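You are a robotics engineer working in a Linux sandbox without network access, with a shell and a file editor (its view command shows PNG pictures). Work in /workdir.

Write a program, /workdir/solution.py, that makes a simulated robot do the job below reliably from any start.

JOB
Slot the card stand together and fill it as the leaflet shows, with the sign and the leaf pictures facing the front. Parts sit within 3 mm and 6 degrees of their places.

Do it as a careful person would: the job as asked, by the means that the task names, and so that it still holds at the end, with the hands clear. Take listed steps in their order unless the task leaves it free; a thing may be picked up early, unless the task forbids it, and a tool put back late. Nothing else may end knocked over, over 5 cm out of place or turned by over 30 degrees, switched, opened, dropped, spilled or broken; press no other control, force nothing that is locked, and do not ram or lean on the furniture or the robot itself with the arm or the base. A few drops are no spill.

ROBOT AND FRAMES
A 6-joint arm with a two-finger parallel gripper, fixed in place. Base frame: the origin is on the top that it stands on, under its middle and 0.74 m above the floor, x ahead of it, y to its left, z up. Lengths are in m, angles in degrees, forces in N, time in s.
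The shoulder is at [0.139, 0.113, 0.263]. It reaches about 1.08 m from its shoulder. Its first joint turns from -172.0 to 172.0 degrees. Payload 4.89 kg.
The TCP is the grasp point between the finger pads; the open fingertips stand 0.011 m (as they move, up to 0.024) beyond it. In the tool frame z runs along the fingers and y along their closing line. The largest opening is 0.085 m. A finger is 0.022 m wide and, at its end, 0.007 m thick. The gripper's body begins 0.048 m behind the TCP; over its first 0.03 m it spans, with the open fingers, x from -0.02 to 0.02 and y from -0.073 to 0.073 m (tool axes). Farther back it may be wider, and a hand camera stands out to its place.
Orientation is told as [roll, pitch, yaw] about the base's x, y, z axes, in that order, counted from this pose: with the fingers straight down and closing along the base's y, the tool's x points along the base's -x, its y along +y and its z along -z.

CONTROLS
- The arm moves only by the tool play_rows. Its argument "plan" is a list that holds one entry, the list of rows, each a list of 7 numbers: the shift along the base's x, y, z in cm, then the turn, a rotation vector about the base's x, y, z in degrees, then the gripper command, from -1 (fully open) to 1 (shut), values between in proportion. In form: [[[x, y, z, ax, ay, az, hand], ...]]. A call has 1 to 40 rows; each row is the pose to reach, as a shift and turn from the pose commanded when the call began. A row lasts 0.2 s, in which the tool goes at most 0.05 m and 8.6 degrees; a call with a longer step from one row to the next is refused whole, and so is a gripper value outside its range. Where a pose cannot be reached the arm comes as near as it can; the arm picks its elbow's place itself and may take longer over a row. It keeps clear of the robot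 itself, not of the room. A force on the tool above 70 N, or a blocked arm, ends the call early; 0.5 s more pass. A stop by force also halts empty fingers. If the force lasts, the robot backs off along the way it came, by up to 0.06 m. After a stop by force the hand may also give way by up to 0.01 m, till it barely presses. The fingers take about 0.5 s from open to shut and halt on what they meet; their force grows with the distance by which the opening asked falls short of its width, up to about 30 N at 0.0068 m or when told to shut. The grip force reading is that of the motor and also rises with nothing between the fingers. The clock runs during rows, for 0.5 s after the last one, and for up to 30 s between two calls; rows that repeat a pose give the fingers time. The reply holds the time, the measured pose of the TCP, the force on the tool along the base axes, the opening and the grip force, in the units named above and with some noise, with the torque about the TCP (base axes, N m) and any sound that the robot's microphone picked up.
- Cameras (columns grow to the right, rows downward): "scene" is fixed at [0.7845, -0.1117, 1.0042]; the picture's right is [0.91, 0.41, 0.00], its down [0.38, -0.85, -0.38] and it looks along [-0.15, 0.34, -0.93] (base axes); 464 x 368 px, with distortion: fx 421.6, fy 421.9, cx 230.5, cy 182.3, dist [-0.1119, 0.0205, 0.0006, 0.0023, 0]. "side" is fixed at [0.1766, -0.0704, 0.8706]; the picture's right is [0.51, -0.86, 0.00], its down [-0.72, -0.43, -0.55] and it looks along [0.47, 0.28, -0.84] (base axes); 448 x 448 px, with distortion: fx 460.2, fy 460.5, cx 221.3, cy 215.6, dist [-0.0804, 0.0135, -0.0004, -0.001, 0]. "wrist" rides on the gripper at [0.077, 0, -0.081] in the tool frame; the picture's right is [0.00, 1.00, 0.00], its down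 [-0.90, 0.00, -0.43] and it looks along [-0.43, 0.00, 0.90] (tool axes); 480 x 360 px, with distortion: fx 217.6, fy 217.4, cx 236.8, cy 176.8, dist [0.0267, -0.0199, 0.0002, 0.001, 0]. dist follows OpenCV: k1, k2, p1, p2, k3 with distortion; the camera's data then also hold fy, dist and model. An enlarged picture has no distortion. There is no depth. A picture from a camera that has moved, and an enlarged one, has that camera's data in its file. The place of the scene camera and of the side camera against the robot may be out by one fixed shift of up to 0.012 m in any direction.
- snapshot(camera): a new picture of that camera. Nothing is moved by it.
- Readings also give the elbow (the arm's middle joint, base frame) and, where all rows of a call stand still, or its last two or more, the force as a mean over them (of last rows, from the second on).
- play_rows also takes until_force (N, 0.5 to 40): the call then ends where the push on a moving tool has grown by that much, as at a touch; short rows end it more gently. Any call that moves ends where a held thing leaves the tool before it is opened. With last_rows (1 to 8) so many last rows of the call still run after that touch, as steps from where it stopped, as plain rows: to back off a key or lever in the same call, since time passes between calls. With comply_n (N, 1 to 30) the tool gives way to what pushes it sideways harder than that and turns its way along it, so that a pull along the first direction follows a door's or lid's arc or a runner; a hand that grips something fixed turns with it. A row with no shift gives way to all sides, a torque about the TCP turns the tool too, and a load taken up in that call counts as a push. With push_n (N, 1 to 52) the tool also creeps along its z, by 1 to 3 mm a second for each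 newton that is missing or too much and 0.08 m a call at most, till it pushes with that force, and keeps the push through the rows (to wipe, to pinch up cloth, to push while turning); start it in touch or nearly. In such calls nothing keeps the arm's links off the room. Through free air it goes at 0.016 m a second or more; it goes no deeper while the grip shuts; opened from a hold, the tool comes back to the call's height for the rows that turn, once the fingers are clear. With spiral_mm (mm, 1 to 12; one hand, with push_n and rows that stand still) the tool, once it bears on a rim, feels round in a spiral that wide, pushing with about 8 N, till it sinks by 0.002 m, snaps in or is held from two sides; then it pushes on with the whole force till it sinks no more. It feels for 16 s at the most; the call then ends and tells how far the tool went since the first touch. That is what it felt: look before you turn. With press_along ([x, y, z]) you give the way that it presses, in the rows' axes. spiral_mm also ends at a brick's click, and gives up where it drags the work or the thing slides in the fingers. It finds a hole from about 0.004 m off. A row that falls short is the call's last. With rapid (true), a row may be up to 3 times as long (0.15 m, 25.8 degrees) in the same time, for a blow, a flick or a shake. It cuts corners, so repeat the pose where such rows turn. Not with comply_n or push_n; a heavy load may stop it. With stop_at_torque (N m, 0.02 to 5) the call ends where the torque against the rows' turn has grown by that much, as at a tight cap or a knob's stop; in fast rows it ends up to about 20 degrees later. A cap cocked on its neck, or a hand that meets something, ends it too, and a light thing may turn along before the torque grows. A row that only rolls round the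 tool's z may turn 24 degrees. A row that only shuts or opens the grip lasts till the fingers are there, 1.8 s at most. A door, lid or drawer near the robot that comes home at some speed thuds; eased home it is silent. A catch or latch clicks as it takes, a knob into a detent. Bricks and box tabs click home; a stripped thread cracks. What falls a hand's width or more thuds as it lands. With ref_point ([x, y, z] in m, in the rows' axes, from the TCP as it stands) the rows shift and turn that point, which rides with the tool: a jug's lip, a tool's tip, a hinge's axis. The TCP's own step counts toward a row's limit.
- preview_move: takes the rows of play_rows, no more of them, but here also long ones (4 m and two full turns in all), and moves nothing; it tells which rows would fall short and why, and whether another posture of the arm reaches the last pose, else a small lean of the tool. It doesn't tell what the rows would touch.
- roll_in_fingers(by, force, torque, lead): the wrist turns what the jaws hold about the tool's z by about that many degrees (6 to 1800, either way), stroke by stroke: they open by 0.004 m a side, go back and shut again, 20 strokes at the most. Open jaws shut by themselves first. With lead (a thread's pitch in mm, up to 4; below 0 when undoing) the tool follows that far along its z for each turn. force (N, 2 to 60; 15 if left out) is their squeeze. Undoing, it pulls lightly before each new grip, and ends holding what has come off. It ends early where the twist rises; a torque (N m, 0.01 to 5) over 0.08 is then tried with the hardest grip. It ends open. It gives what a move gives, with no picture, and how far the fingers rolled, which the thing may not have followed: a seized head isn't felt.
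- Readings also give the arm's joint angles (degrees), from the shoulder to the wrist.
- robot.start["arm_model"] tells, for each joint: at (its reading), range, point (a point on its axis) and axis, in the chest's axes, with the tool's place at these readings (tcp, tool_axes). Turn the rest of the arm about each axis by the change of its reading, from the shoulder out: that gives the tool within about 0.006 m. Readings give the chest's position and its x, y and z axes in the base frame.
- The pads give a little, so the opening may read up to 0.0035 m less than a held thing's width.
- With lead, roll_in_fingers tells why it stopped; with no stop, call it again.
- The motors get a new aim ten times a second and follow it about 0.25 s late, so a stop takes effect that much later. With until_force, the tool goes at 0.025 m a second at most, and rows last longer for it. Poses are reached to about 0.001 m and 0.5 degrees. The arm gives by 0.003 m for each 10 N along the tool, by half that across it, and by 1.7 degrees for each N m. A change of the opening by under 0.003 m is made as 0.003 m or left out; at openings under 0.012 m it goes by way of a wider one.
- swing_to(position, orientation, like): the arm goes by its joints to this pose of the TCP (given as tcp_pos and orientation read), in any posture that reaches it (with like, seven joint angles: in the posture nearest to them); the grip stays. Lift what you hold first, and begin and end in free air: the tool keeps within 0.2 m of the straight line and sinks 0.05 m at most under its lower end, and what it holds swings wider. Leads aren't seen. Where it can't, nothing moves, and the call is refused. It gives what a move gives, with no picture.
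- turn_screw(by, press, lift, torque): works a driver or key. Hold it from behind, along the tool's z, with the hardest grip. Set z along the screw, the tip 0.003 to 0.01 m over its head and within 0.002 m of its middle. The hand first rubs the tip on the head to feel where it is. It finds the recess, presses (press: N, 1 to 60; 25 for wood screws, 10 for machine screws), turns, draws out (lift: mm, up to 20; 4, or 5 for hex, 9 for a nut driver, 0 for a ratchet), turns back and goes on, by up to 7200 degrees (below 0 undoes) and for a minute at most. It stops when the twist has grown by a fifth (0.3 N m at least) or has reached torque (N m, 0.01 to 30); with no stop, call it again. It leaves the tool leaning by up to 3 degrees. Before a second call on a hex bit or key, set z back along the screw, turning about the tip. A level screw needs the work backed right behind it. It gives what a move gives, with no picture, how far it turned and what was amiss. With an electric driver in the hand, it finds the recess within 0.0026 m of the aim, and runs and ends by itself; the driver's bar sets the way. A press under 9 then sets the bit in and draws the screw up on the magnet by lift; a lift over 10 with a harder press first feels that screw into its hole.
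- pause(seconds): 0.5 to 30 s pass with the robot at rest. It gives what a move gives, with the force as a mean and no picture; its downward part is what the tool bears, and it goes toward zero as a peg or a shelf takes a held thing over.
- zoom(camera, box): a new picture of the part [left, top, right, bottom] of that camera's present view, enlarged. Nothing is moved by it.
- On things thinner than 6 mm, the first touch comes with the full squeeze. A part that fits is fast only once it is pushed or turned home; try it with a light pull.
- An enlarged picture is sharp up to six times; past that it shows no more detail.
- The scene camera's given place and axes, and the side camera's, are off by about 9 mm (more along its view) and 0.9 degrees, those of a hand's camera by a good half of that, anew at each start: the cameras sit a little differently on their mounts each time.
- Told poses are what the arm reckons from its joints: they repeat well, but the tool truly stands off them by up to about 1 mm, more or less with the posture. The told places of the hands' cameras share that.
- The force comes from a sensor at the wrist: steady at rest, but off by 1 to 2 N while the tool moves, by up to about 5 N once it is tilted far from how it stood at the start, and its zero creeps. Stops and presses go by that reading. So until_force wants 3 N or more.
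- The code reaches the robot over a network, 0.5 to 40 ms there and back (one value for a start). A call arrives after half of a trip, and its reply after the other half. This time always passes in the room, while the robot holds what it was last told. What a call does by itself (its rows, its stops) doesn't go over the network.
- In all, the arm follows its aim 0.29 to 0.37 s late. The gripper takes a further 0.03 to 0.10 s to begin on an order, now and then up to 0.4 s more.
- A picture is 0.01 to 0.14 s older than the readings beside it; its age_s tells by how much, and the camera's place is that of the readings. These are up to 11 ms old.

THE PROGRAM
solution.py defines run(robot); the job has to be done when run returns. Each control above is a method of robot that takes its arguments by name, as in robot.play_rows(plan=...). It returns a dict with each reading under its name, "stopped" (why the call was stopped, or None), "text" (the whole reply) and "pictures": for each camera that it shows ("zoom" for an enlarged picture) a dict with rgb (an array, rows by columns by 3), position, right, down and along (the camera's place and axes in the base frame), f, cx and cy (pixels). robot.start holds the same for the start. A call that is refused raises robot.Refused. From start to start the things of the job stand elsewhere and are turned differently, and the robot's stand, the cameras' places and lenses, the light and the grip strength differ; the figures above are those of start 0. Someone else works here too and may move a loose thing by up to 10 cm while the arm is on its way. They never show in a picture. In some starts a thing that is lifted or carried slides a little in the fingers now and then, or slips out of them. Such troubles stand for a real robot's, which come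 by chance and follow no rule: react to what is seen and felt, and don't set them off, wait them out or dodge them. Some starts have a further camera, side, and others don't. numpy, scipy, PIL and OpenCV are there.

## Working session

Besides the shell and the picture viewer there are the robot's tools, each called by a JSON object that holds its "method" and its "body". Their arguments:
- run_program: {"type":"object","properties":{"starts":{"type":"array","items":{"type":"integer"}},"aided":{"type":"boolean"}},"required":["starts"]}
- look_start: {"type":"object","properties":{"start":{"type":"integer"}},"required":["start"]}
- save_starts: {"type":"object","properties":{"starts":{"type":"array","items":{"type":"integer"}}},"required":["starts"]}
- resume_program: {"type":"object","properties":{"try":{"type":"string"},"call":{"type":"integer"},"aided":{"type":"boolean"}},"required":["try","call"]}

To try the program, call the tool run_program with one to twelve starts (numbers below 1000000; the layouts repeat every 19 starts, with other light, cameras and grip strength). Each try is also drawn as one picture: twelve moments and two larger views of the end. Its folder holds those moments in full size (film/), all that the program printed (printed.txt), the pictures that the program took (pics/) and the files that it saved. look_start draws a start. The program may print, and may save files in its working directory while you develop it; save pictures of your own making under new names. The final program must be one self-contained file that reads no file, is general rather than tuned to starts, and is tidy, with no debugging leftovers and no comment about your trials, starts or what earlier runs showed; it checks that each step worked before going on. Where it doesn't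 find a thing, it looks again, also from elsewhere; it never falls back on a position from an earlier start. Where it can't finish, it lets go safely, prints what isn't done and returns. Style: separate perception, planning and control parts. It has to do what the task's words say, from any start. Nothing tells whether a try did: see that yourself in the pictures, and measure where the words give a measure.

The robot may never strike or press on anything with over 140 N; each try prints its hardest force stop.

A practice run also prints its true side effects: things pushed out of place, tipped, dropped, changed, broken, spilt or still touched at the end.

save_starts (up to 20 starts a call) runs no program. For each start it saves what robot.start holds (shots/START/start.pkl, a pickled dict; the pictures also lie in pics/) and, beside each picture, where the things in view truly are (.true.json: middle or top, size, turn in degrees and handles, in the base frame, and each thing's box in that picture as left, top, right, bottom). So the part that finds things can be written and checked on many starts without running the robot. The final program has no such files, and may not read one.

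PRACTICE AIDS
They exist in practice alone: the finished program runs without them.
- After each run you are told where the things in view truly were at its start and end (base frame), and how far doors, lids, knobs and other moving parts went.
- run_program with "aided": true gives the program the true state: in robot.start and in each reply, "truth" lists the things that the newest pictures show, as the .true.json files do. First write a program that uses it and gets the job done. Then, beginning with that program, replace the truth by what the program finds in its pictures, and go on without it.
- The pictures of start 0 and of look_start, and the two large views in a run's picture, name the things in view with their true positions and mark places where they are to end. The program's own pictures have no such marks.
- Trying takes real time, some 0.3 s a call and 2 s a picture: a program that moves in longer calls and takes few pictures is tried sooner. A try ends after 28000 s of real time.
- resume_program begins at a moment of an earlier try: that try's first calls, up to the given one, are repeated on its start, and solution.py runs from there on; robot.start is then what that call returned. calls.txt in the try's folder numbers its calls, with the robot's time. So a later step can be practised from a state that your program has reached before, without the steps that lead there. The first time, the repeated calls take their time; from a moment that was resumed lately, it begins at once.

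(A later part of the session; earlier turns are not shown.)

```bash
cd /workdir && cat src/0_head.py src/1_geometry.py src/2_kit.py
```

```text
"""Slot the card stand together and fill it as its leaflet shows.

Perception fits polyhedral models of the parts to edges in the pictures, planning picks grasps
and paths that the arm reaches without touching anything, and control plays them with force
guards. Lengths are in metres and angles in radians unless a name says otherwise; a pose is a
4 x 4 matrix.
"""
import contextlib
import copy
import itertools
import math
from dataclasses import dataclass, field, replace
from functools import cached_property, lru_cache

import cv2
import numpy as np
from scipy.ndimage import gaussian_filter1d
from scipy.optimize import least_squares
from scipy.spatial import ConvexHull
from scipy.spatial.transform import Rotation

MM = 0.001
DEG = np.pi / 180


# ======================================================================================
# Geometry
# ======================================================================================

def pose(position=(0, 0, 0), turn=(0, 0, 0)):
    """The pose with this position and rotation vector."""
    result = np.eye(4)
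    result[:3, :3] = cv2.Rodrigues(np.array(turn, float))[0]
    result[:3, 3] = position
    return result


def pose_from(position, y, z):
    """The pose with this position and these two axes."""
    result = pose(position)
    result[:3, :3] = np.array([np.cross(y, z), y, z]).T
    return result


def shifted(frame, shift):
    """A pose moved along the axes that it is given in."""
    return pose(shift) @ frame


def raised(frame, height):
    return shifted(frame, [0, 0, height])


def backed_off(tool, distance):
    return tool @ pose([0, 0, -distance])


def inverse(frame):
    result = np.eye(4)
    result[:3, :3] = frame[:3, :3].T
    result[:3, 3] = -frame[:3, :3].T @ frame[:3, 3]
    return result


def apply(frame, points):
    return np.asarray(points) @ frame[:3, :3].T + frame[:3, 3]


def turn_of(frame):
    return Rotation.from_matrix(frame[:3, :3]).as_rotvec()


def yaw_of(frame):
    return np.arctan2(frame[1, 0], frame[0, 0])


def levelled(frame):
    return pose(frame[:3, 3], [0, 0, yaw_of(frame)])


def gap(first, second):
    """Distance and angle between two poses."""
    change = inverse(first) @ second
    return np.linalg.norm(change[:3, 3]), np.linalg.norm(turn_of(change))


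def blend(first, second, share):
    """The pose that share of the way from one pose to another."""
    result = pose(turn=share * turn_of(second @ inverse(first))) @ first
    result[:3, 3] = first[:3, 3] + share * (second[:3, 3] - first[:3, 3])
    return result


def unit(vectors):
    return vectors / np.maximum(np.linalg.norm(vectors, axis=-1, keepdims=True), 1e-12)


def frame_along(position, direction):
    """A pose at this position with its x along the direction."""
    axis = unit(np.cross([1, 0, 0], direction) + [0, 0, 1e-9])
    return pose(position, axis * np.arccos(np.clip(direction[0], -1, 1)))


def grid(*axes):
    """All combinations of the values along these axes, one to a row."""
    return np.stack(np.meshgrid(*axes, indexing="ij"), -1).reshape(-1, len(axes))


def steps(reach, step):
    """Evenly spaced values from -reach to reach, zero among them."""
    count = int(round(reach / step))
    return step * np.arange(-count, count + 1)


class Solid:
    """A union of convex pieces, each a set of half spaces (normal, offset)."""
    PLANES = 12

    def __init__(self, planes=None):
        self.planes = np.zeros((0, self.PLANES, 4)) if planes is None else planes

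    @classmethod
    def hull(cls, points):
        planes = np.unique(ConvexHull(points).equations.round(7), axis=0)
        return cls(np.resize(planes, (cls.PLANES, 4))[None])

    @classmethod
    def box(cls, low, high):
        return cls.hull(grid(*zip(low, high)))

    @classmethod
    def union(cls, solids):
        return cls(np.concatenate([cls().planes] + [solid.planes for solid in solids]))

    def at(self, frame):
        normals = self.planes[..., :3] @ frame[:3, :3].T
        offsets = self.planes[..., 3] - normals @ frame[:3, 3]
        return Solid(np.concatenate([normals, offsets[..., None]], -1))

    def heights(self, points):
        """How far each point lies outside each plane of each piece."""
        return np.tensordot(points, self.planes[..., :3], (-1, -1)) + self.planes[..., 3]

    def clearance(self, points):
        """A lower bound on each point's distance from the solid; negative inside it."""
        return self.heights(points).max(-1).min(-1, initial=np.inf)

    def hides(self, points, eye):
        """Which points have the solid between them and the eye."""
        start, end = self.heights(points), self.heights(eye)
        crossing = start / np.where(abs(start - end) < 1e-12, 1e-12, start - end)
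        enters = np.where(start > 0, np.where(end > 0, 2, crossing), 0).max(-1)
        leaves = np.where((start <= 0) & (end > 0), crossing, 1).min(-1)
        return (enters < leaves).any(-1)


class Shape:
    """Points on a part's edges, and the solid that the part fills.

    For each point, `edges` holds its place, the edge's direction, the normals of the two faces
    that meet there, and the vectors that span these two faces. The edges are rounded by `radius`.
    """

    def __init__(self, edges, solid, radius=0.0):
        self.edges, self.solid, self.radius = edges, solid, radius
        self.points, self.tangents = edges[:, 0], edges[:, 1]
        self.normals, self.spans = edges[:, 2:4], edges[:, 4:6]

    @classmethod
    def union(cls, shapes):
        return cls(np.concatenate([shape.edges for shape in shapes]),
                   Solid.union(shape.solid for shape in shapes))

    @property
    def directions(self):
        """The axis that each point's edge runs most nearly along."""
        return abs(self.tangents).argmax(1)

    def at(self, frame):
        edges = self.edges @ frame[:3, :3].T
        edges[:, 0] += frame[:3, 3]
        return Shape(edges, self.solid.at(frame), self.radius)

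    def only(self, chosen):
        return Shape(self.edges[chosen], self.solid, self.radius)

    def seen_from(self, eye):
        """The shape with its points moved to where the rounded edges show from there."""
        corner = self.normals.sum(1)
        sight = eye - self.points
        grazing = unit(np.cross(self.tangents, sight))
        grazing *= np.sign((grazing * corner).sum(1))[:, None]
        crease = (np.einsum("nfk,nk->nf", self.normals, sight) > 0).all(1)
        edges = self.edges.copy()
        edges[:, 0] += self.radius * (np.where(crease[:, None], unit(corner), grazing) - corner)
        return Shape(edges, self.solid)


def edge_points(start, end, normals, spans):
    """Rows of Shape.edges along one straight edge."""
    length = np.linalg.norm(end - start)
    count = int(np.clip(length / (3.5 * MM), 4, 24)) if length > 4 * MM else 0
    rim = 1.5 * MM / length
    return [[start + share * (end - start), unit(end - start), *normals, *spans]
            for share in np.linspace(rim, 1 - rim, count)]


def plate(outline, thickness, radius=0.0):
    """A plate in the x-z plane with this anticlockwise outline, which has no overhangs in z."""
    corners = np.array([[x, 0, z] for x, z in outline], float)
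    across = np.array([0, thickness, 0])
    runs = np.roll(corners, -1, 0) - corners
    outward = unit(np.cross([0, 1, 0], runs))
    edges = []
    for i, corner in enumerate(corners):
        for face in (-1, 1):
            start = corner + face * across / 2
            edges += edge_points(start, start + runs[i], [outward[i], face * unit(across)],
                                 [-face * across, -10 * MM * outward[i]])
        if np.cross(runs[i - 1], runs[i])[1] < 0:
            edges += edge_points(corner - across / 2, corner + across / 2,
                                 [outward[i - 1], outward[i]], [-runs[i - 1], runs[i]])
    cuts = np.unique(corners[abs(runs[:, 0]) < 1e-9, 0].round(7))
    pieces = []
    for left, right in zip(cuts, cuts[1:]):
        column = []
        for corner, run in zip(corners, runs):
            low, high = sorted([corner[0], corner[0] + run[0]])
            if min(high, right) - max(low, left) > 1e-6:
                column += [corner + run * (x - corner[0]) / run[0]
                           for x in (max(low, left), min(high, right))]
        pieces.append(Solid.hull(np.vstack([column - across / 2, column + across / 2])))
    return Shape(np.array(edges), Solid.union(pieces), radius)


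def block(length, thickness, height, radius=0.0):
    end = length / 2
    return plate([(-end, 0), (end, 0), (end, height), (-end, height)], thickness, radius)


# ======================================================================================
# The kit and its leaflet
# ======================================================================================
# A part's own frame lies at the middle of its foot with z up. Sides, rails and boxes run along
# their x; a side rises toward +x, and the front of the base, a rail or a box is at -y.

PLY = 6 * MM
BASE_WIDTH, BASE_DEPTH, BASE_HEIGHT = 160 * MM, 163 * MM, 30 * MM
RUNNER_LOW, RUNNER_HIGH = np.array([[60, -76, 0], [72, 76, 18]]) * MM
SLOT_WIDTH = 6.5 * MM
SLOT_PLAY = 0.35 * MM
SIDE_OFFSET, SIDE_SETBACK = 36 * MM, 7 * MM
SIDE_LENGTH, SIDE_HEIGHT = 130 * MM, 132 * MM
TABS = ((-51.5 * MM, -33.5 * MM), (13.5 * MM, 49.5 * MM))
TAB_DEPTH = 11 * MM
FIRST_NOTCH, STEP_RUN, STEP_RISE = -53 * MM, 26 * MM, 20 * MM
NOTCH_FLOOR, NOTCH_DEPTH, NOTCH_WIDTH = 20 * MM, 12 * MM, 6.7 * MM
LEAD_IN = 1.5 * MM
RAIL_LENGTH, RAIL_HEIGHT, RAIL_CORNER, RAIL_NOTCH = 136 * MM, 60 * MM, 5 * MM, 8 * MM
BOX_LENGTH, BOX_THICKNESS, BOX_HEIGHT = 108 * MM, 15 * MM, 78 * MM
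PLY_RADIUS, BOX_RADIUS = 0.3 * MM, 1.4 * MM
HOLDER_HEIGHT, BATTEN = 16 * MM, 5 * MM
BOARD_LOW, BOARD_HIGH = np.array([[-380, -188], [380, 142]]) * MM  # round the base as it is delivered
BOARD_THICKNESS = 9 * MM
LEAFLET_ZONE = Solid.hull([(x, y, z) for x in (-1, 1) for y, z in ((0.16, 0), (0.25, 0.28), (1, 0.28), (1, 0))])


def base_shape():
    up = np.array([0, 0, 1.0])
    half = np.array([BASE_WIDTH / 2, BASE_DEPTH / 2])
    rims = [(-half, half, 9 * MM, 1)]
    for x, (front, back) in itertools.product((-SIDE_OFFSET, SIDE_OFFSET), TABS):
        rims.append(([x - SLOT_WIDTH / 2, SIDE_SETBACK + front - SLOT_PLAY],
                     [x + SLOT_WIDTH / 2, SIDE_SETBACK + back + SLOT_PLAY], 0, -1))
    edges = []
    for low, high, rounding, outside in rims:
        corners = np.array([[low[0], low[1], BASE_HEIGHT], [high[0], low[1], BASE_HEIGHT],
                            [high[0], high[1], BASE_HEIGHT], [low[0], high[1], BASE_HEIGHT]])
        for start, end in zip(corners, np.roll(corners, -1, 0)):
            along = unit(end - start)
            wall = outside * np.cross(along, up)
            edges += edge_points(start + rounding * along, end - rounding * along,
                                 [up, wall], [-20 * MM * wall, -20 * MM * up])
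    inner, outer = SIDE_OFFSET - SLOT_WIDTH / 2, SIDE_OFFSET + SLOT_WIDTH / 2
    strips = [Solid.box([left, -half[1], RUNNER_HIGH[2]], [right, half[1], BASE_HEIGHT])
              for left, right in ((-half[0], -outer), (-inner, inner), (outer, half[0]))]
    runners = [Solid.box(RUNNER_LOW * [side, 1, 1], RUNNER_HIGH * [side, 1, 1]) for side in (-1, 1)]
    return Shape(np.array(edges), Solid.union(strips + runners))


def side_shape():
    end = SIDE_LENGTH / 2
    outline = [(-end, TAB_DEPTH)]
    for front, back in TABS:
        outline += [(front, TAB_DEPTH), (front, 0), (back, 0), (back, TAB_DEPTH)]
    outline += [(end, TAB_DEPTH), (end, SIDE_HEIGHT)]
    for level in range(4, -1, -1):
        front = FIRST_NOTCH + level * STEP_RUN - NOTCH_WIDTH / 2
        back = front + NOTCH_WIDTH
        floor = NOTCH_FLOOR + level * STEP_RISE
        low, high = floor + NOTCH_DEPTH, floor + NOTCH_DEPTH + STEP_RISE
        outline += [(back + LEAD_IN, high), (back, high - LEAD_IN), (back, floor),
                    (front, floor), (front, low - LEAD_IN), (front - LEAD_IN, low)]
    return plate(outline + [(-end, NOTCH_FLOOR + NOTCH_DEPTH)], PLY, PLY_RADIUS)


def rail_shape():
    end = RAIL_LENGTH / 2
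    outline = [(-end, 0)]
    for middle in (-SIDE_OFFSET, SIDE_OFFSET):
        left, right = middle - NOTCH_WIDTH / 2, middle + NOTCH_WIDTH / 2
        outline += [(left, 0), (left, RAIL_NOTCH), (right, RAIL_NOTCH), (right, 0)]
    outline += [(end, 0), (end, RAIL_HEIGHT - RAIL_CORNER), (end - RAIL_CORNER, RAIL_HEIGHT),
                (RAIL_CORNER - end, RAIL_HEIGHT), (-end, RAIL_HEIGHT - RAIL_CORNER)]
    return plate(outline, PLY, PLY_RADIUS)


def holder_shape(length, height, thickness):
    """The two battens between which a part of this thickness stands when it is delivered."""
    batten = block(length, BATTEN, height)
    return Shape.union([batten.at(pose([0, side * (thickness + 1 * MM + BATTEN) / 2, 0])) for side in (-1, 1)])


@dataclass(eq=False)
class Kind:
    """What parts of one shape have in common."""
    shape: Shape
    holder: Shape
    entry: float  # how far above its place on the stand it may first meet the stand
    pinch: tuple  # x and z of the point on its faces that the fingertips go down to

    @cached_property
    def size(self):
        return np.ptp(self.shape.points, axis=0)

    @property
    def slotted(self):
        return self.size[1] < SLOT_WIDTH

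    @property
    def symmetric(self):
        return self.pinch[0] == 0

    @cached_property
    def exposed(self):
        """Its shape without the edges that a holder would cover."""
        x, _, z = self.shape.points.T
        return self.shape.only((z > HOLDER_HEIGHT) | (abs(x) > 0.44 * self.size[0]))

    @cached_property
    def corners(self):
        return self.shape.points[ConvexHull(self.shape.points).vertices]

    @property
    def middle(self):
        return np.array([0, 0, self.size[2] / 2])

    def outline(self, face):
        """The edges round its front (-1) or back (1) face."""
        return self.shape.only(self.shape.normals[:, 1, 1] * face > 0.9)

    def turned_over(self, frame, axis):
        """A pose turned by half about an axis through the part's middle."""
        middle = pose(self.middle)
        return frame @ middle @ pose(turn=np.pi * np.eye(3)[axis]) @ inverse(middle)


SIDE = Kind(side_shape(), holder_shape(100 * MM, 18 * MM, PLY), TAB_DEPTH, (10 * MM, 58 * MM))
RAIL = Kind(rail_shape(), holder_shape(50 * MM, 14 * MM, PLY), NOTCH_DEPTH + STEP_RISE, (0, RAIL_HEIGHT - 20 * MM))
BOX = Kind(block(BOX_LENGTH, BOX_THICKNESS, BOX_HEIGHT, BOX_RADIUS), holder_shape(60 * MM, 18 * MM, BOX_THICKNESS),
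           RAIL_HEIGHT - RAIL_NOTCH - NOTCH_DEPTH, (0, BOX_HEIGHT - 18 * MM))


@dataclass(eq=False)
class Part:
    """A part of the kit, with what is known of its whereabouts."""
    name: str
    kind: Kind
    colour: str
    seat: np.ndarray  # its place on the finished stand, in the base's frame
    pose: np.ndarray = None
    hints: list = field(default_factory=list)  # positions near which it was lost

    @property
    def shape(self):
        return self.kind.shape

    @property
    def printed(self):
        return self.colour != "wood"

    @property
    def rim_colours(self):
        return {self.colour, "wood"} if self.kind.slotted else {self.colour}


def leaflet():
    """The parts in the order in which the leaflet puts them on the base."""
    foot = BASE_HEIGHT - TAB_DEPTH

    def notch(level):
        return np.array([0, SIDE_SETBACK + FIRST_NOTCH + level * STEP_RUN, foot + NOTCH_FLOOR + level * STEP_RISE])

    parts = [Part(f"{name} stepped side", SIDE, "wood", pose([x, SIDE_SETBACK, foot], [0, 0, 90 * DEG]))
             for name, x in (("right", SIDE_OFFSET), ("left", -SIDE_OFFSET))]
    parts += [Part(f"plain rail {level}" if level else "sign rail", RAIL, "wood" if level else "teal",
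                   pose(notch(level) - [0, 0, RAIL_NOTCH])) for level in range(5)]
    parts += [Part(f"{colour} card box", BOX, colour, pose(notch(level) + [0, STEP_RUN / 2, NOTCH_DEPTH + STEP_RISE]))
              for level, colour in enumerate(("red", "yellow", "green", "purple"))]
    return parts


class Bench:
    """What is known of the things on the table."""

    def __init__(self):
        self.base_shape = base_shape()
        self.base = None
        self.mat = None  # where the base stood at first, amid the kit
        self.parts = leaflet()
        self.placed = []
        self.holders = []  # for each, the kind of part that it takes and its pose
        self.first_views = []  # of the kit as it was laid out

    @property
    def floor(self):
        return self.base[2, 3]

    def pose_of(self, part):
        return self.base @ part.seat if part in self.placed else part.pose

    def is_seated(self, part, frame):
        """Whether a part at this pose is in its place on the stand, with some tolerance to spare."""
        middle = pose(part.kind.middle)
        ways = [frame] if part.printed or not part.kind.symmetric else [frame, part.kind.turned_over(frame, 2)]
        gaps = [gap(way @ middle, self.base @ part.seat @ middle) for way in ways]
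        return any(distance < 2.5 * MM and angle < 4 * DEG for distance, angle in gaps)

    def frame(self):
        """The base with the slotted parts on it so far, in the base's frame."""
        parts = [part.shape.at(part.seat) for part in self.placed if part.kind.slotted]
        return Shape.union([self.base_shape] + parts)

    def stand(self):
        """The same with the boxes on it as well, which hide some of its edges."""
        frame = self.frame()
        boxes = [part.shape.solid.at(part.seat) for part in self.placed if not part.kind.slotted]
        return Shape(frame.edges, Solid.union([frame.solid] + boxes))

    def things(self, *without):
        """All that has been found, but for these parts."""
        parts = [part.shape.at(self.pose_of(part)) for part in self.parts
                 if part not in without and self.pose_of(part) is not None]
        holders = [kind.holder.at(frame) for kind, frame in self.holders]
        return Shape.union([self.base_shape.at(self.base)] + holders + parts)

    def top(self):
        """The height of the tallest thing that the kit puts in the hand's way."""
        return max(self.floor + SIDE_HEIGHT, self.things().points[:, 2].max())

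    def insets(self, points):
        """How far these points lie inside the rim of the kit's board, as seen from above."""
        flat = apply(inverse(self.mat), points)[..., :2]
        return np.minimum(flat - BOARD_LOW, BOARD_HIGH - flat).min(-1)

    def altitudes(self, points, margin=0.0):
        """How high these points are above the board, or above the table if not inset by that margin."""
        return points[..., 2] - self.floor + BOARD_THICKNESS * (self.insets(points) < margin)


# ======================================================================================
# The hand
# ======================================================================================

FULL_OPENING, FINGER_WIDTH = 85 * MM, 22 * MM
FINGERS_DOWN = np.diag([-1.0, 1, -1, 1])
CAMERA_PLACE, CAMERA_SLANT = np.array([77, 0, -81]) * MM, 25.5 * DEG
CAMERA_CORNER = np.array([105, 0, -75]) * MM


def fingertip(opening):
    """How far the fingertips stand beyond the TCP."""
    return 24 * MM - 13 * MM * (opening / FULL_OPENING) ** 2.6


@lru_cache
def finger_hulls(opening):
    """Corner points of the convex pieces of the fingers and the palm, in the tool frame."""
    def band(half_width, inner, outer, *heights):
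        return MM * grid([-half_width, half_width], [inner, outer], heights)

    pad, tip = opening / 2 / MM, fingertip(opening) / MM
    pieces = [band(11.5, pad, pad + 8, tip - 38, tip),
              band(8, pad + 7, pad + 15, tip - 42, tip - 9),
              np.vstack([band(14, pad + 7, pad + 28, tip - 39), band(14, 52, 66 + pad / 5, -55)]),
              np.vstack([band(20, pad + 3, pad + 21, tip - 42), band(20, 5, 22, -70)]),
              band(24, 0, 40, -90, -48)]
    return np.array([piece * [1, side, 1] for piece in pieces for side in (-1, 1)])


@lru_cache
def finger_solid(opening):
    return Solid.union(Solid.hull(piece) for piece in finger_hulls(opening))


def pinched(held):
    """A part's pose in the tool's frame once the pads have squared up and centred its faces."""
    normal = held[:3, 1] * np.sign(held[1, 1])
    result = held.copy()
    result[:3, :3] = pose(turn=np.cross(normal, [0, 1, 0]))[:3, :3] @ held[:3, :3]
    result[1, 3] = 0
    return result
```

```bash
cd /workdir && cat src/5_plan.py
```

```text
# ======================================================================================
# Planning
# ======================================================================================

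class Kinematics:
    """The arm's joints, as told by the robot's own model of them."""
    TURNING = [0, 1, 3, 4, 5, 6]
    LEAST_ELBOW = 14 * DEG
    WRIST_BEND = 20 * DEG, 160 * DEG

    def __init__(self, start):
        model = start["arm_model"]
        chest = pose(start["chest position"])
        chest[:3, :3] = np.array(start["chest axes"]).T
        self.zero = DEG * np.array(model["at"])[self.TURNING]
        self.limits = DEG * np.array(model["range"])[self.TURNING] + [3 * DEG, -3 * DEG]
        self.limits[2, 0] = self.LEAST_ELBOW
        self.most_roll = self.limits[5, 1] - 5 * DEG
        self.limits[4:] = self.WRIST_BEND, (-np.inf, np.inf)
        self.points = apply(chest, model["point"])[self.TURNING]
        self.axes = unit(np.array(model["axis"])[self.TURNING] @ chest[:3, :3].T)
        self.tool = pose(start["tcp_pos"]) @ orientation_of(start)

    def forward(self, joints):
        """The tool's pose, and a point on each joint's axis with that axis."""
        frame, points, axes = np.eye(4), [], []
        for point, axis, angle in zip(self.points, self.axes, joints - self.zero):
            points.append(apply(frame, point))
            axes.append(frame[:3, :3] @ axis)
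            frame = frame @ pose(point, axis * angle) @ pose(-point)
        return frame @ self.tool, np.array(points), np.array(axes)

    def solve(self, goal):
        """The joints that reach a tool pose in the arm's working posture, or None."""
        joints = self.zero
        for _ in range(20):
            tool, points, axes = self.forward(joints)
            error = np.concatenate([goal[:3, 3] - tool[:3, 3], 0.3 * turn_of(goal @ inverse(tool))])
            if np.linalg.norm(error) < 0.3 * MM:
                joints = np.append(joints[:5], (joints[5] + np.pi) % (2 * np.pi) - np.pi)
                return joints if abs(joints[5]) < self.most_roll else None
            slopes = np.hstack([np.cross(axes, tool[:3, 3] - points), 0.3 * axes]).T
            change = np.linalg.solve(slopes.T @ slopes + 1e-5 * np.eye(6), slopes.T @ error)
            joints = np.clip(joints + change / max(1, abs(change).max() / 0.5), *self.limits.T)
        return None

    def body(self, joints):
        """Centres and radii of balls that cover the forearm, the wrist and the hand's body."""
        tool, points, axes = self.forward(joints)
        elbow, wrist, bend, roll = points[2:]
        down = unit(roll - bend)
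        links = [(elbow, wrist, 0.042),
                 (wrist - 0.02 * unit(bend - wrist), bend, 0.043),
                 (bend - 0.02 * down, roll, 0.043),
                 (roll, apply(tool, [0, 0, -0.11]), 0.043),
                 (apply(tool, [0, 0, -0.11]), apply(tool, [0, 0, -0.085]), 0.038),
                 (apply(tool, [0.04, 0, -0.11]), apply(tool, [0.083, 0, -0.093]), 0.024)]
        centres, radii = [], []
        for start, end, radius in links:
            count = 2 + int(np.linalg.norm(end - start) / 0.025)
            centres.append(np.linspace(start, end, count))
            radii.append(np.full(count, radius))
        return np.concatenate(centres), np.concatenate(radii)


def orientation_of(reading):
    turn = Rotation.from_euler("xyz", reading["orientation"], degrees=True).as_rotvec()
    return pose(turn=turn) @ FINGERS_DOWN


def hand_pose(position, yaw, lean=0.0):
    """The tool with its camera toward `yaw + 180 degrees`, its fingers leaning toward `yaw`."""
    return pose(position, [0, 0, yaw]) @ pose(turn=[0, -lean, 0]) @ FINGERS_DOWN


def viewpoint(target, distance, yaw, lean=0.0, above_axis=0.0):
    """The tool pose whose camera sees the target from that distance, by an angle above its axis."""
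    tool = hand_pose([0, 0, 0], yaw, lean)
    slant = CAMERA_SLANT - above_axis
    sight = CAMERA_PLACE + distance * np.array([-np.sin(slant), 0, np.cos(slant)])
    return shifted(tool, target - apply(tool, sight))


def path_poses(start, waypoints, step, turn_step):
    """Poses along straight lines through the waypoints, no farther apart than the steps."""
    poses = []
    for goal in waypoints:
        distance, angle = gap(start, goal)
        count = int(np.ceil(max(distance / step, angle / turn_step, 1e-6)))
        poses += [blend(start, goal, k / count) for k in range(1, count + 1)]
        start = goal
    return poses


def viewpoints(kinematics, target, heading, choices, above_axis=9 * DEG):
    """Those viewpoints that the arm reaches, out of (distance, yaw from heading, lean) in degrees."""
    tools = (viewpoint(target, distance, heading + yaw * DEG, lean * DEG, above_axis)
             for distance, yaw, lean in choices)
    return [tool for tool in tools if kinematics.solve(tool) is not None]


def lifted(kinematics, tool, height):
    """A tool pose raised to at least that height, or as far as the arm reaches."""
    tools = (raised(tool, lift) for lift in np.arange(height - tool[2, 3], 0, -8 * MM))
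    return next((higher for higher in tools if kinematics.solve(higher) is not None), tool)


def hand_outline(opening, load):
    """The outermost points of the hand and of its load, in the tool's frame."""
    return np.vstack([finger_hulls(opening).reshape(-1, 3), CAMERA_CORNER, load])


def route(kinematics, start, goal, outline, height):
    """Waypoints that lead up, across and down, with the outline's points crossing above that height.

    The outline is given in the tool's frame. The tool turns the way that the joints allow.
    """
    ends = [kinematics.solve(frame) for frame in (start, goal)]
    waypoints = []
    for share in np.linspace(0, 1, 5):
        tool = blend(start, goal, share)
        if 0 < share < 1 and all(joints is not None for joints in ends):
            tool[:3, :3] = kinematics.forward(ends[0] + share * (ends[1] - ends[0]))[0][:3, :3]
        waypoints.append(lifted(kinematics, tool, height - (outline @ tool[2, :3]).min()))
    return waypoints + [goal]


# ======================================================================================
# Planning: grasps, and moves that stand a fallen part up
# ======================================================================================

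STAND_OFF, HOVER, RELEASE = 60 * MM, 35 * MM, 10 * MM
LEANS = steps(60 * DEG, 15 * DEG)
OVERLAPS = np.array([3, 4.3, 5.3, 9, 14]) * MM
UPRIGHT = [np.eye(4)]
ON_END = [pose(turn=[0, way * np.pi / 2, 0]) for way in (-1, 1)]
FLAT = [pose(turn=[way * np.pi / 2, 0, 0]) for way in (-1, 1)]


@dataclass(eq=False)
class Grasp:
    tool: np.ndarray  # in the part's frame
    width: float  # between the pads once they hold it
    opening: float  # between them on the way there

    @property
    def by_faces(self):
        return abs(self.tool[1, 1]) > 0.9


def pinch(site, width, leeway, yaw, lean):
    """The grasp that closes along a site's y, with a fingertip's corner down at the site's level."""
    tips = hand_pose([0, 0, FINGER_WIDTH / 2 * abs(np.sin(lean))], yaw, lean)
    return Grasp(backed_off(site @ tips, fingertip(width)), width, min(width + leeway, FULL_OPENING))


@lru_cache
def seat_grasps(kind):
    """Grasps by the faces from above, with which a part can go into the stand; the squarest first."""
    x, z = kind.pinch
    choices = grid(np.array([0, 8, 14, 19, 23, 26, 30]) * DEG, steps(36 * MM, 12 * MM), [0, np.pi])
    choices = choices[np.argsort(abs(choices) @ [1 / (8 * DEG), 1 / (14 * MM), 0.01])]
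    grasps = (pinch(pose([x + offset, 0, z]), kind.size[1], 22 * MM, yaw, lean) for lean, offset, yaw in choices)
    return [grasp for grasp in grasps if grip_area(kind, grasp) > 200 * MM ** 2]


def face_grasps(kind):
    """Grasps by the faces from all round the outline: deep ones, and shallow ones for narrow gaps."""
    rim = spread_out(kind.outline(1), 22)
    for depth, leeway in np.array([[18, 20], [8, 8]]) * MM:
        for point, outward in zip(rim.points * [1, 0, 1], rim.normals[:, 0]):
            site = pose_from(point - depth * outward, [0, 1, 0], outward)
            yield from (pinch(site, kind.size[1], leeway, yaw, lean) for lean in LEANS for yaw in (0, np.pi))


@lru_cache
def opposite_edges(kind):
    """Pairs of points across which the jaws reach: their middle, the way across, and the span."""
    rim, pairs = kind.outline(1), []
    points, normals = rim.points * [1, 0, 1], rim.normals[:, 0]
    for i, j in zip(*np.nonzero(np.triu(normals @ normals.T < -0.99))):
        span, middle = (points[i] - points[j]) @ normals[i], (points[i] + points[j]) / 2
        if (abs((points[i] - points[j]) @ rim.tangents[i]) < 3 * MM and 15 * MM < span < FULL_OPENING - 6 * MM
                and all(np.linalg.norm(middle - other) > 6 * MM for other, _, _ in pairs)):
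            pairs.append((middle, normals[i], span))
    return pairs


def edge_grasps(kind, frame):
    """Grasps on opposite edges of a part that lies at this pose, square to it or nearer to level."""
    up, thickness = frame[2, :3], kind.size[1]
    top = np.array([0, np.copysign(1, up[1]), 0])
    for middle, across, span in opposite_edges(kind):
        rising = across * np.copysign(1, across @ up)
        tilt = np.arctan2(rising @ up, top @ up)
        for roll in np.arange(0, min(tilt + 7 * DEG, 31 * DEG), 15 * DEG):
            closing, outward = np.cos(roll) * rising - np.sin(roll) * top, np.sin(roll) * rising + np.cos(roll) * top
            width = span * np.cos(roll) + thickness * np.sin(roll)
            shoulder = (thickness * top - span * rising) @ outward / 2
            for overlap, lean, yaw in itertools.product(OVERLAPS, LEANS, (0, np.pi)):
                site = pose_from(middle + (shoulder - overlap) * outward, closing, outward)
                yield pinch(site, width, 12 * MM, yaw, lean)


def grip_area(kind, grasp):
    """The lesser of the two pads' areas of contact."""
    cell = 1.5 * MM
    pad = grid(steps(FINGER_WIDTH / 2 - cell, cell), [grasp.width / 2 - 0.7 * MM],
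               fingertip(grasp.width) - np.arange(cell / 2, 34 * MM, cell))
    return min((kind.shape.solid.clearance(apply(grasp.tool, pad * [1, side, 1])) < 0).sum()
               for side in (-1, 1)) * cell ** 2


def slant(tool):
    """The angle of the fingers from straight down."""
    return np.arccos(np.clip(-tool[2, 2], -1, 1))


def tipping(kind, grasp, frame):
    """How hard a part that is left standing on the board is tipped as the opening fingers draw back."""
    tool = frame @ grasp.tool
    drawback = (fingertip(grasp.width) - fingertip(grasp.width + MM)) / MM
    height = (apply(tool, [0, 0, fingertip(grasp.width)]) - apply(frame, kind.corners))[:, 2].max()
    standing = abs(frame[2, 1]) < 0.5
    return standing * drawback * abs(tool[:3, 2] @ frame[:3, 1]) / max(height, 20 * MM) * PLY / kind.size[1]


class Room:
    """Tells where the arm can take or leave a part without touching anything else."""

    def __init__(self, kinematics, bench, part, *ignored):
        self.kinematics, self.bench, self.part, self.kind = kinematics, bench, part, part.kind
        self.things = bench.things(part, *ignored)
        self.leaflet = LEAFLET_ZONE.at(bench.mat)

    def above_floor(self, tool, grasp):
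        return all(self.bench.altitudes(apply(tool, finger_hulls(opening)), -10 * MM).min() > 0.2 * MM
                   for opening in (grasp.width, grasp.opening))

    @staticmethod
    def hand_clear(tool, opening, things, margin=0.2 * MM):
        corners, points = finger_hulls(opening).reshape(-1, 3), apply(inverse(tool), things.points)
        near = points[((points > corners.min(0) - margin) & (points < corners.max(0) + margin)).all(1)]
        return (finger_solid(opening).clearance(near).min(initial=1) > margin
                and things.solid.clearance(apply(tool, corners)).min() > margin)

    def arm_clear(self, tool, things):
        joints = self.kinematics.solve(tool)
        if joints is None:
            return False
        centres, radii = self.kinematics.body(joints)
        room = np.min([Solid.union([things.solid, self.leaflet]).clearance(centres),
                       centres[:, 2] - self.bench.floor - 25 * MM], 0)
        return (room > radii + 3 * MM).all()

    def allows(self, frame, grasp):
        """Whether the hand gets to and from the part at this pose, both with it and without it."""
        tool = frame @ grasp.tool
        everything = Shape.union([self.things, self.kind.shape.at(frame)])
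        away = backed_off(tool, STAND_OFF)
        empty = [backed_off(tool, share * STAND_OFF) for share in (0, 0.2, 0.5, 1)] + [raised(away, 50 * MM)]
        return (self.above_floor(tool, grasp) and self.hand_clear(grasp.tool, grasp.opening, self.kind.shape, 2 * MM)
                and all(self.hand_clear(each, grasp.opening, everything) for each in empty)
                and all(self.hand_clear(raised(tool, lift * MM), grasp.width, self.things) for lift in (0, 20, 50))
                and all(self.arm_clear(each, everything) for each in (tool, away, raised(tool, HOVER))))

    def passes(self, frame, place, grasp):
        """Whether the part, and the hand that has it, get across from above one pose to above another."""
        held = inverse(grasp.tool)
        outline = hand_outline(grasp.width, apply(held, self.kind.corners))
        start, goal = (raised(each @ grasp.tool, HOVER) for each in (frame, place))
        waypoints = route(self.kinematics, start, goal, outline, self.bench.top() + HOVER)
        return all(self.things.solid.clearance(apply(tool @ held, self.kind.shape.points[::3])).min() > 8 * MM
                   and self.hand_clear(tool, grasp.width, self.things)
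                   for tool in path_poses(waypoints[0], waypoints[1:-1], 15 * MM, 10 * DEG))

    def seat_grasp(self, frame):
        """A grasp with which the part goes straight from this pose to its seat, or None."""
        above = raised(self.bench.base @ self.part.seat, self.kind.entry)
        return next((grasp for grasp in seat_grasps(self.kind)
                     if self.seats(grasp) and self.allows(frame, grasp) and self.passes(frame, above, grasp)), None)

    @lru_cache(maxsize=200)
    def seats(self, grasp):
        """Whether the hand can put the part in its seat with this grasp, and let go."""
        tool = self.bench.base @ self.part.seat @ grasp.tool
        return (self.hand_clear(tool, self.kind.size[1] + RELEASE, self.things)
                and all(self.arm_clear(raised(tool, lift), self.things) for lift in (0, self.kind.entry + HOVER)))

    def resting(self, attitude, spot, yaw):
        """The part's pose on the floor, with its middle over a spot that is given in the mat's frame."""
        turned = pose(turn=[0, 0, yaw]) @ pose(turn=turn_of(attitude)) @ pose(-self.kind.middle)
        return self.bench.mat @ shifted(turned, [*spot, -apply(turned, self.kind.corners)[:, 2].min()])

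    @cached_property
    def spots(self):
        """The roomiest spots on the board, in the mat's frame."""
        spots = grid(*(np.arange(low + 40 * MM, high - 40 * MM, 10 * MM) for low, high in zip(BOARD_LOW, BOARD_HIGH)))
        taken = apply(inverse(self.bench.mat), self.things.points[::3])[:, :2]
        room = np.minimum(np.linalg.norm(spots[:, None] - taken, axis=2).min(1),
                          np.minimum(spots - BOARD_LOW, BOARD_HIGH - spots).min(1) - 25 * MM)
        room *= self.things.solid.clearance(apply(self.bench.mat, np.c_[spots, np.full(len(spots), 20 * MM)])) > 12 * MM
        frames = best_distinct(np.array([pose([*spot, 0]) for spot in spots]), room, 24, 35 * MM, np.pi)
        return [frame[:2, 3] for frame in frames]

    @lru_cache(maxsize=20)
    def vacancies(self, attitude):
        """Poses at which the part, turned by this vector, has room on the board even if it topples."""
        found = []
        for spot, yaw in itertools.product(self.spots, np.arange(0, 360, 30) * DEG):
            frame = self.resting(pose(turn=attitude), spot, yaw)
            points = apply(frame, self.kind.shape.points[::3])
            shadow = points * [1, 1, 0] + [0, 0, self.bench.floor + 12 * MM]
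            middle = apply(frame, self.kind.middle)
            toppled = middle + np.outer([-1, 1], frame[:3, 1]) * (middle[2] - self.bench.floor)
            if (self.bench.insets(np.vstack([points, toppled])).min() > 5 * MM
                    and self.things.solid.clearance(np.vstack([points, shadow])).min() > 12 * MM):
                found.append(frame)
        return found

    def on_board(self, attitude):
        return self.vacancies(tuple(turn_of(attitude)))

    def in_holders(self, attitude):
        """Poses at which the part stands in an empty holder of its kind."""
        frames = (frame @ pose(turn=[0, 0, yaw]) @ attitude for kind, frame in self.bench.holders
                  if kind is self.kind for yaw in (0, np.pi))
        return [frame for frame in frames if self.things.solid.clearance(apply(frame, self.kind.shape.points)).min() > 0]

    def options(self, frame, attitudes):
        """Pairs of a grasp at this pose and an attitude to leave the part in, the safest first."""
        rated = []
        for grasp in itertools.chain(face_grasps(self.kind), edge_grasps(self.kind, frame)):
            tool = frame @ grasp.tool
            ends = [(self.resting(attitude, [0, 0], 0), attitude) for attitude in attitudes
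                    if slant(tool) < 76 * DEG and slant(attitude @ grasp.tool) < 76 * DEG]
            ends = [(end, attitude) for end, attitude in ends if self.above_floor(end @ grasp.tool, grasp)]
            area = grip_area(self.kind, grasp) if ends and self.above_floor(tool, grasp) else 0
            if area > 18 * MM ** 2:
                lever = np.linalg.norm(apply(grasp.tool, [0, 0, fingertip(grasp.width)]) - self.kind.middle)
                cost = 8 * MM / np.sqrt(area) * (1.5 + lever / (40 * MM)) + slant(tool) ** 2
                rated += [(cost + slant(end @ grasp.tool) ** 2 + tipping(self.kind, grasp, end) ** 2, grasp, attitude)
                          for end, attitude in ends]
        return ((grasp, attitude) for _, grasp, attitude in sorted(rated, key=lambda entry: entry[0])
                if self.allows(frame, grasp))

    def moves(self, frame, attitudes, places):
        """Pairs of a grasp at this pose and one of the places for an attitude, with no place twice."""
        offered = []
        for grasp, attitude in itertools.islice(self.options(frame, attitudes), 24):
            fresh = (place for place in places(attitude) if not any(np.allclose(place, other) for other in offered))
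            for place in itertools.islice((place for place in fresh if self.allows(place, grasp)), 12):
                if self.passes(frame, place, grasp):
                    offered.append(place)
                    yield grasp, place

    def move(self, frame, attitudes, useful=lambda place: True, places=None):
        moves = itertools.islice(self.moves(frame, attitudes, places or self.on_board), 30)
        return next((move for move in moves if useful(move[1])), None)

    def stand_up(self, frame):
        """A move that leaves the part upright and ready to be taken to its seat, or None.

        A side hardly stands on its tapered tabs, so it goes into a holder where that can be done.
        """
        return ((self.kind is SIDE and self.move(frame, UPRIGHT, self.seat_grasp, self.in_holders))
                or self.move(frame, UPRIGHT, self.seat_grasp))

    def progress(self, frame):
        """A move that stands the part up, or else makes that easier; or None."""
        ends = ON_END if self.kind.symmetric else ON_END[1:]
        return (self.stand_up(frame) or self.move(frame, ends, self.stand_up)
                or self.move(frame, FLAT) or self.move(frame, [frame]))

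    def free_run(self, frame, direction):
        """How far the part can slide that way without meeting anything or nearing the board's rim."""
        points, middle = apply(frame, self.kind.shape.points[::2]), apply(frame, self.kind.middle)
        least = min(self.things.solid.clearance(points).min(), 0) - 1.5 * MM
        inset = min(self.bench.insets(middle), 60 * MM) - 1 * MM
        for distance in np.arange(5, 65, 5) * MM:
            if (self.things.solid.clearance(points + distance * direction).min() < least
                    or self.bench.insets(middle + distance * direction) < inset):
                return max(distance - 10 * MM, 0)
        return distance

    def slides(self, frame):
        """Shifts that the part has room for, those that bring it farthest into the open first."""
        points = apply(frame, self.kind.shape.points)
        directions = [self.bench.mat[:3, :2] @ [np.cos(turn), np.sin(turn)] for turn in np.arange(0, 360, 22.5) * DEG]
        shifts = [direction * self.free_run(frame, direction) for direction in directions]

        def gain(shift):
            room = np.minimum(self.things.solid.clearance(points + shift), self.bench.insets(points + shift))
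            return np.minimum(room, 30 * MM).mean() + np.linalg.norm(shift) / 10

        return sorted((shift for shift in shifts if np.linalg.norm(shift) > 15 * MM), key=gain, reverse=True)

    def shove(self, frame):
        """The tool's poses before and after a push by its shut fingers that slides the part; or None."""
        points, middle = apply(frame, self.kind.shape.points), apply(frame, self.kind.middle)
        everything = Shape.union([self.things, self.kind.shape.at(frame)])
        choices = grid([0.3, -0.3], np.array([5, 2, -1.5]) * MM, np.arange(4) * np.pi / 2, [0, 20 * DEG, -20 * DEG])
        for shift, (slope, depth, turn, lean) in itertools.product(self.slides(frame), choices):
            along = unit(shift)
            aside = abs((points - middle) @ np.cross(along, [0, 0, 1]))
            contact = points[(points @ (along + [0, 0, slope]) + (aside > 10 * MM)).argmin()]
            site = pose(contact - 20 * MM * along - [0, 0, depth])
            push = pinch(site, 0, 0, np.arctan2(along[1], along[0]) + turn, lean)
            path = [shifted(push.tool, share * (shift + 10 * MM * along)) for share in np.linspace(0, 1, 7)]
            descent = [raised(push.tool, share * STAND_OFF) for share in (0, 0.25, 0.5, 1)]
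            if (all(self.above_floor(tool, push) and self.hand_clear(tool, 0, self.things) for tool in path)
                    and all(self.hand_clear(tool, 0, everything, 1.5 * MM) for tool in descent)
                    and all(self.arm_clear(tool, everything) for tool in (path[0], path[-1], descent[-1]))):
                return path[0], path[-1]
        return None


def next_move(kinematics, bench, part):
    """What to move for a part that can't go straight to its seat: (thing, grasp, place), or None.

    The thing is the part itself if the hand can get at it, or else a neighbour that is in the way.
    """
    move = Room(kinematics, bench, part).progress(part.pose)
    if move:
        return part, *move
    points = apply(part.pose, part.shape.points)
    loose = {other: other.shape.solid.at(other.pose).clearance(points).min() for other in bench.parts
             if other is not part and other not in bench.placed and other.pose is not None}
    for other in sorted(loose, key=loose.get)[:2]:
        freed = Room(kinematics, bench, part, other)
        if loose[other] < 60 * MM and (freed.seat_grasp(part.pose) or freed.progress(part.pose)):
            room = Room(kinematics, bench, other)
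            move = room.move(other.pose, UPRIGHT + FLAT, lambda place: gap(place, part.pose)[0] > 0.15)
            if move:
                return other, *move
    return None


def unwedging(bench, part):
    """The turn that squares up a plate which hangs askew on the stand, and would lift the stand along."""
    frame, stand = part.pose, bench.frame().solid.at(bench.base)
    points = apply(frame, part.shape.points)
    touching = points[stand.clearance(points) < 2 * MM]
    if not len(touching) or abs(frame[2, 1]) > 0.25:
        return np.eye(4)
    tilt = (np.arctan2(frame[2, 0], frame[2, 2]) + np.pi / 4) % (np.pi / 2) - np.pi / 4
    pivot = touching[touching[:, 2].argmax()]
    turn = pose(pivot, tilt * frame[:3, 1]) @ pose(-pivot)
    turned = apply(turn, points)
    free = min(stand.clearance(turned).min(), turned[:, 2].min() - bench.floor) > -2.5 * MM
    return turn if free else np.eye(4)


def way_out(bench, part, tool, width):
    """Waypoints by which the hand that has just closed on a part frees it and lifts it a little."""
    things, turn = bench.things(part), unwedging(bench, part)
    points, tool = apply(turn @ part.pose, part.shape.points[::2]), turn @ tool
    least = min(things.solid.clearance(points).min(), 0) - 1.5 * MM

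    def clear(slide):
        path = np.vstack([np.linspace(0, slide, 6), slide + np.outer(np.arange(3, 48, 3) * MM, [0, 0, 1])])
        return (all(things.solid.clearance(points + shift).min() > least for shift in path)
                and (not slide.any() or Room.hand_clear(shifted(tool, slide), width, things)))

    slides = (np.array([distance * np.cos(heading), distance * np.sin(heading), 2 * MM])
              for distance, heading in grid(np.array([8, 15, 25, 40, 60, 90]) * MM, np.arange(0, 360, 22.5) * DEG))
    slid = shifted(tool, next(filter(clear, itertools.chain([np.zeros(3)], slides)), np.zeros(3)))
    return tool, slid, raised(slid, HOLDER_HEIGHT + 8 * MM)
```

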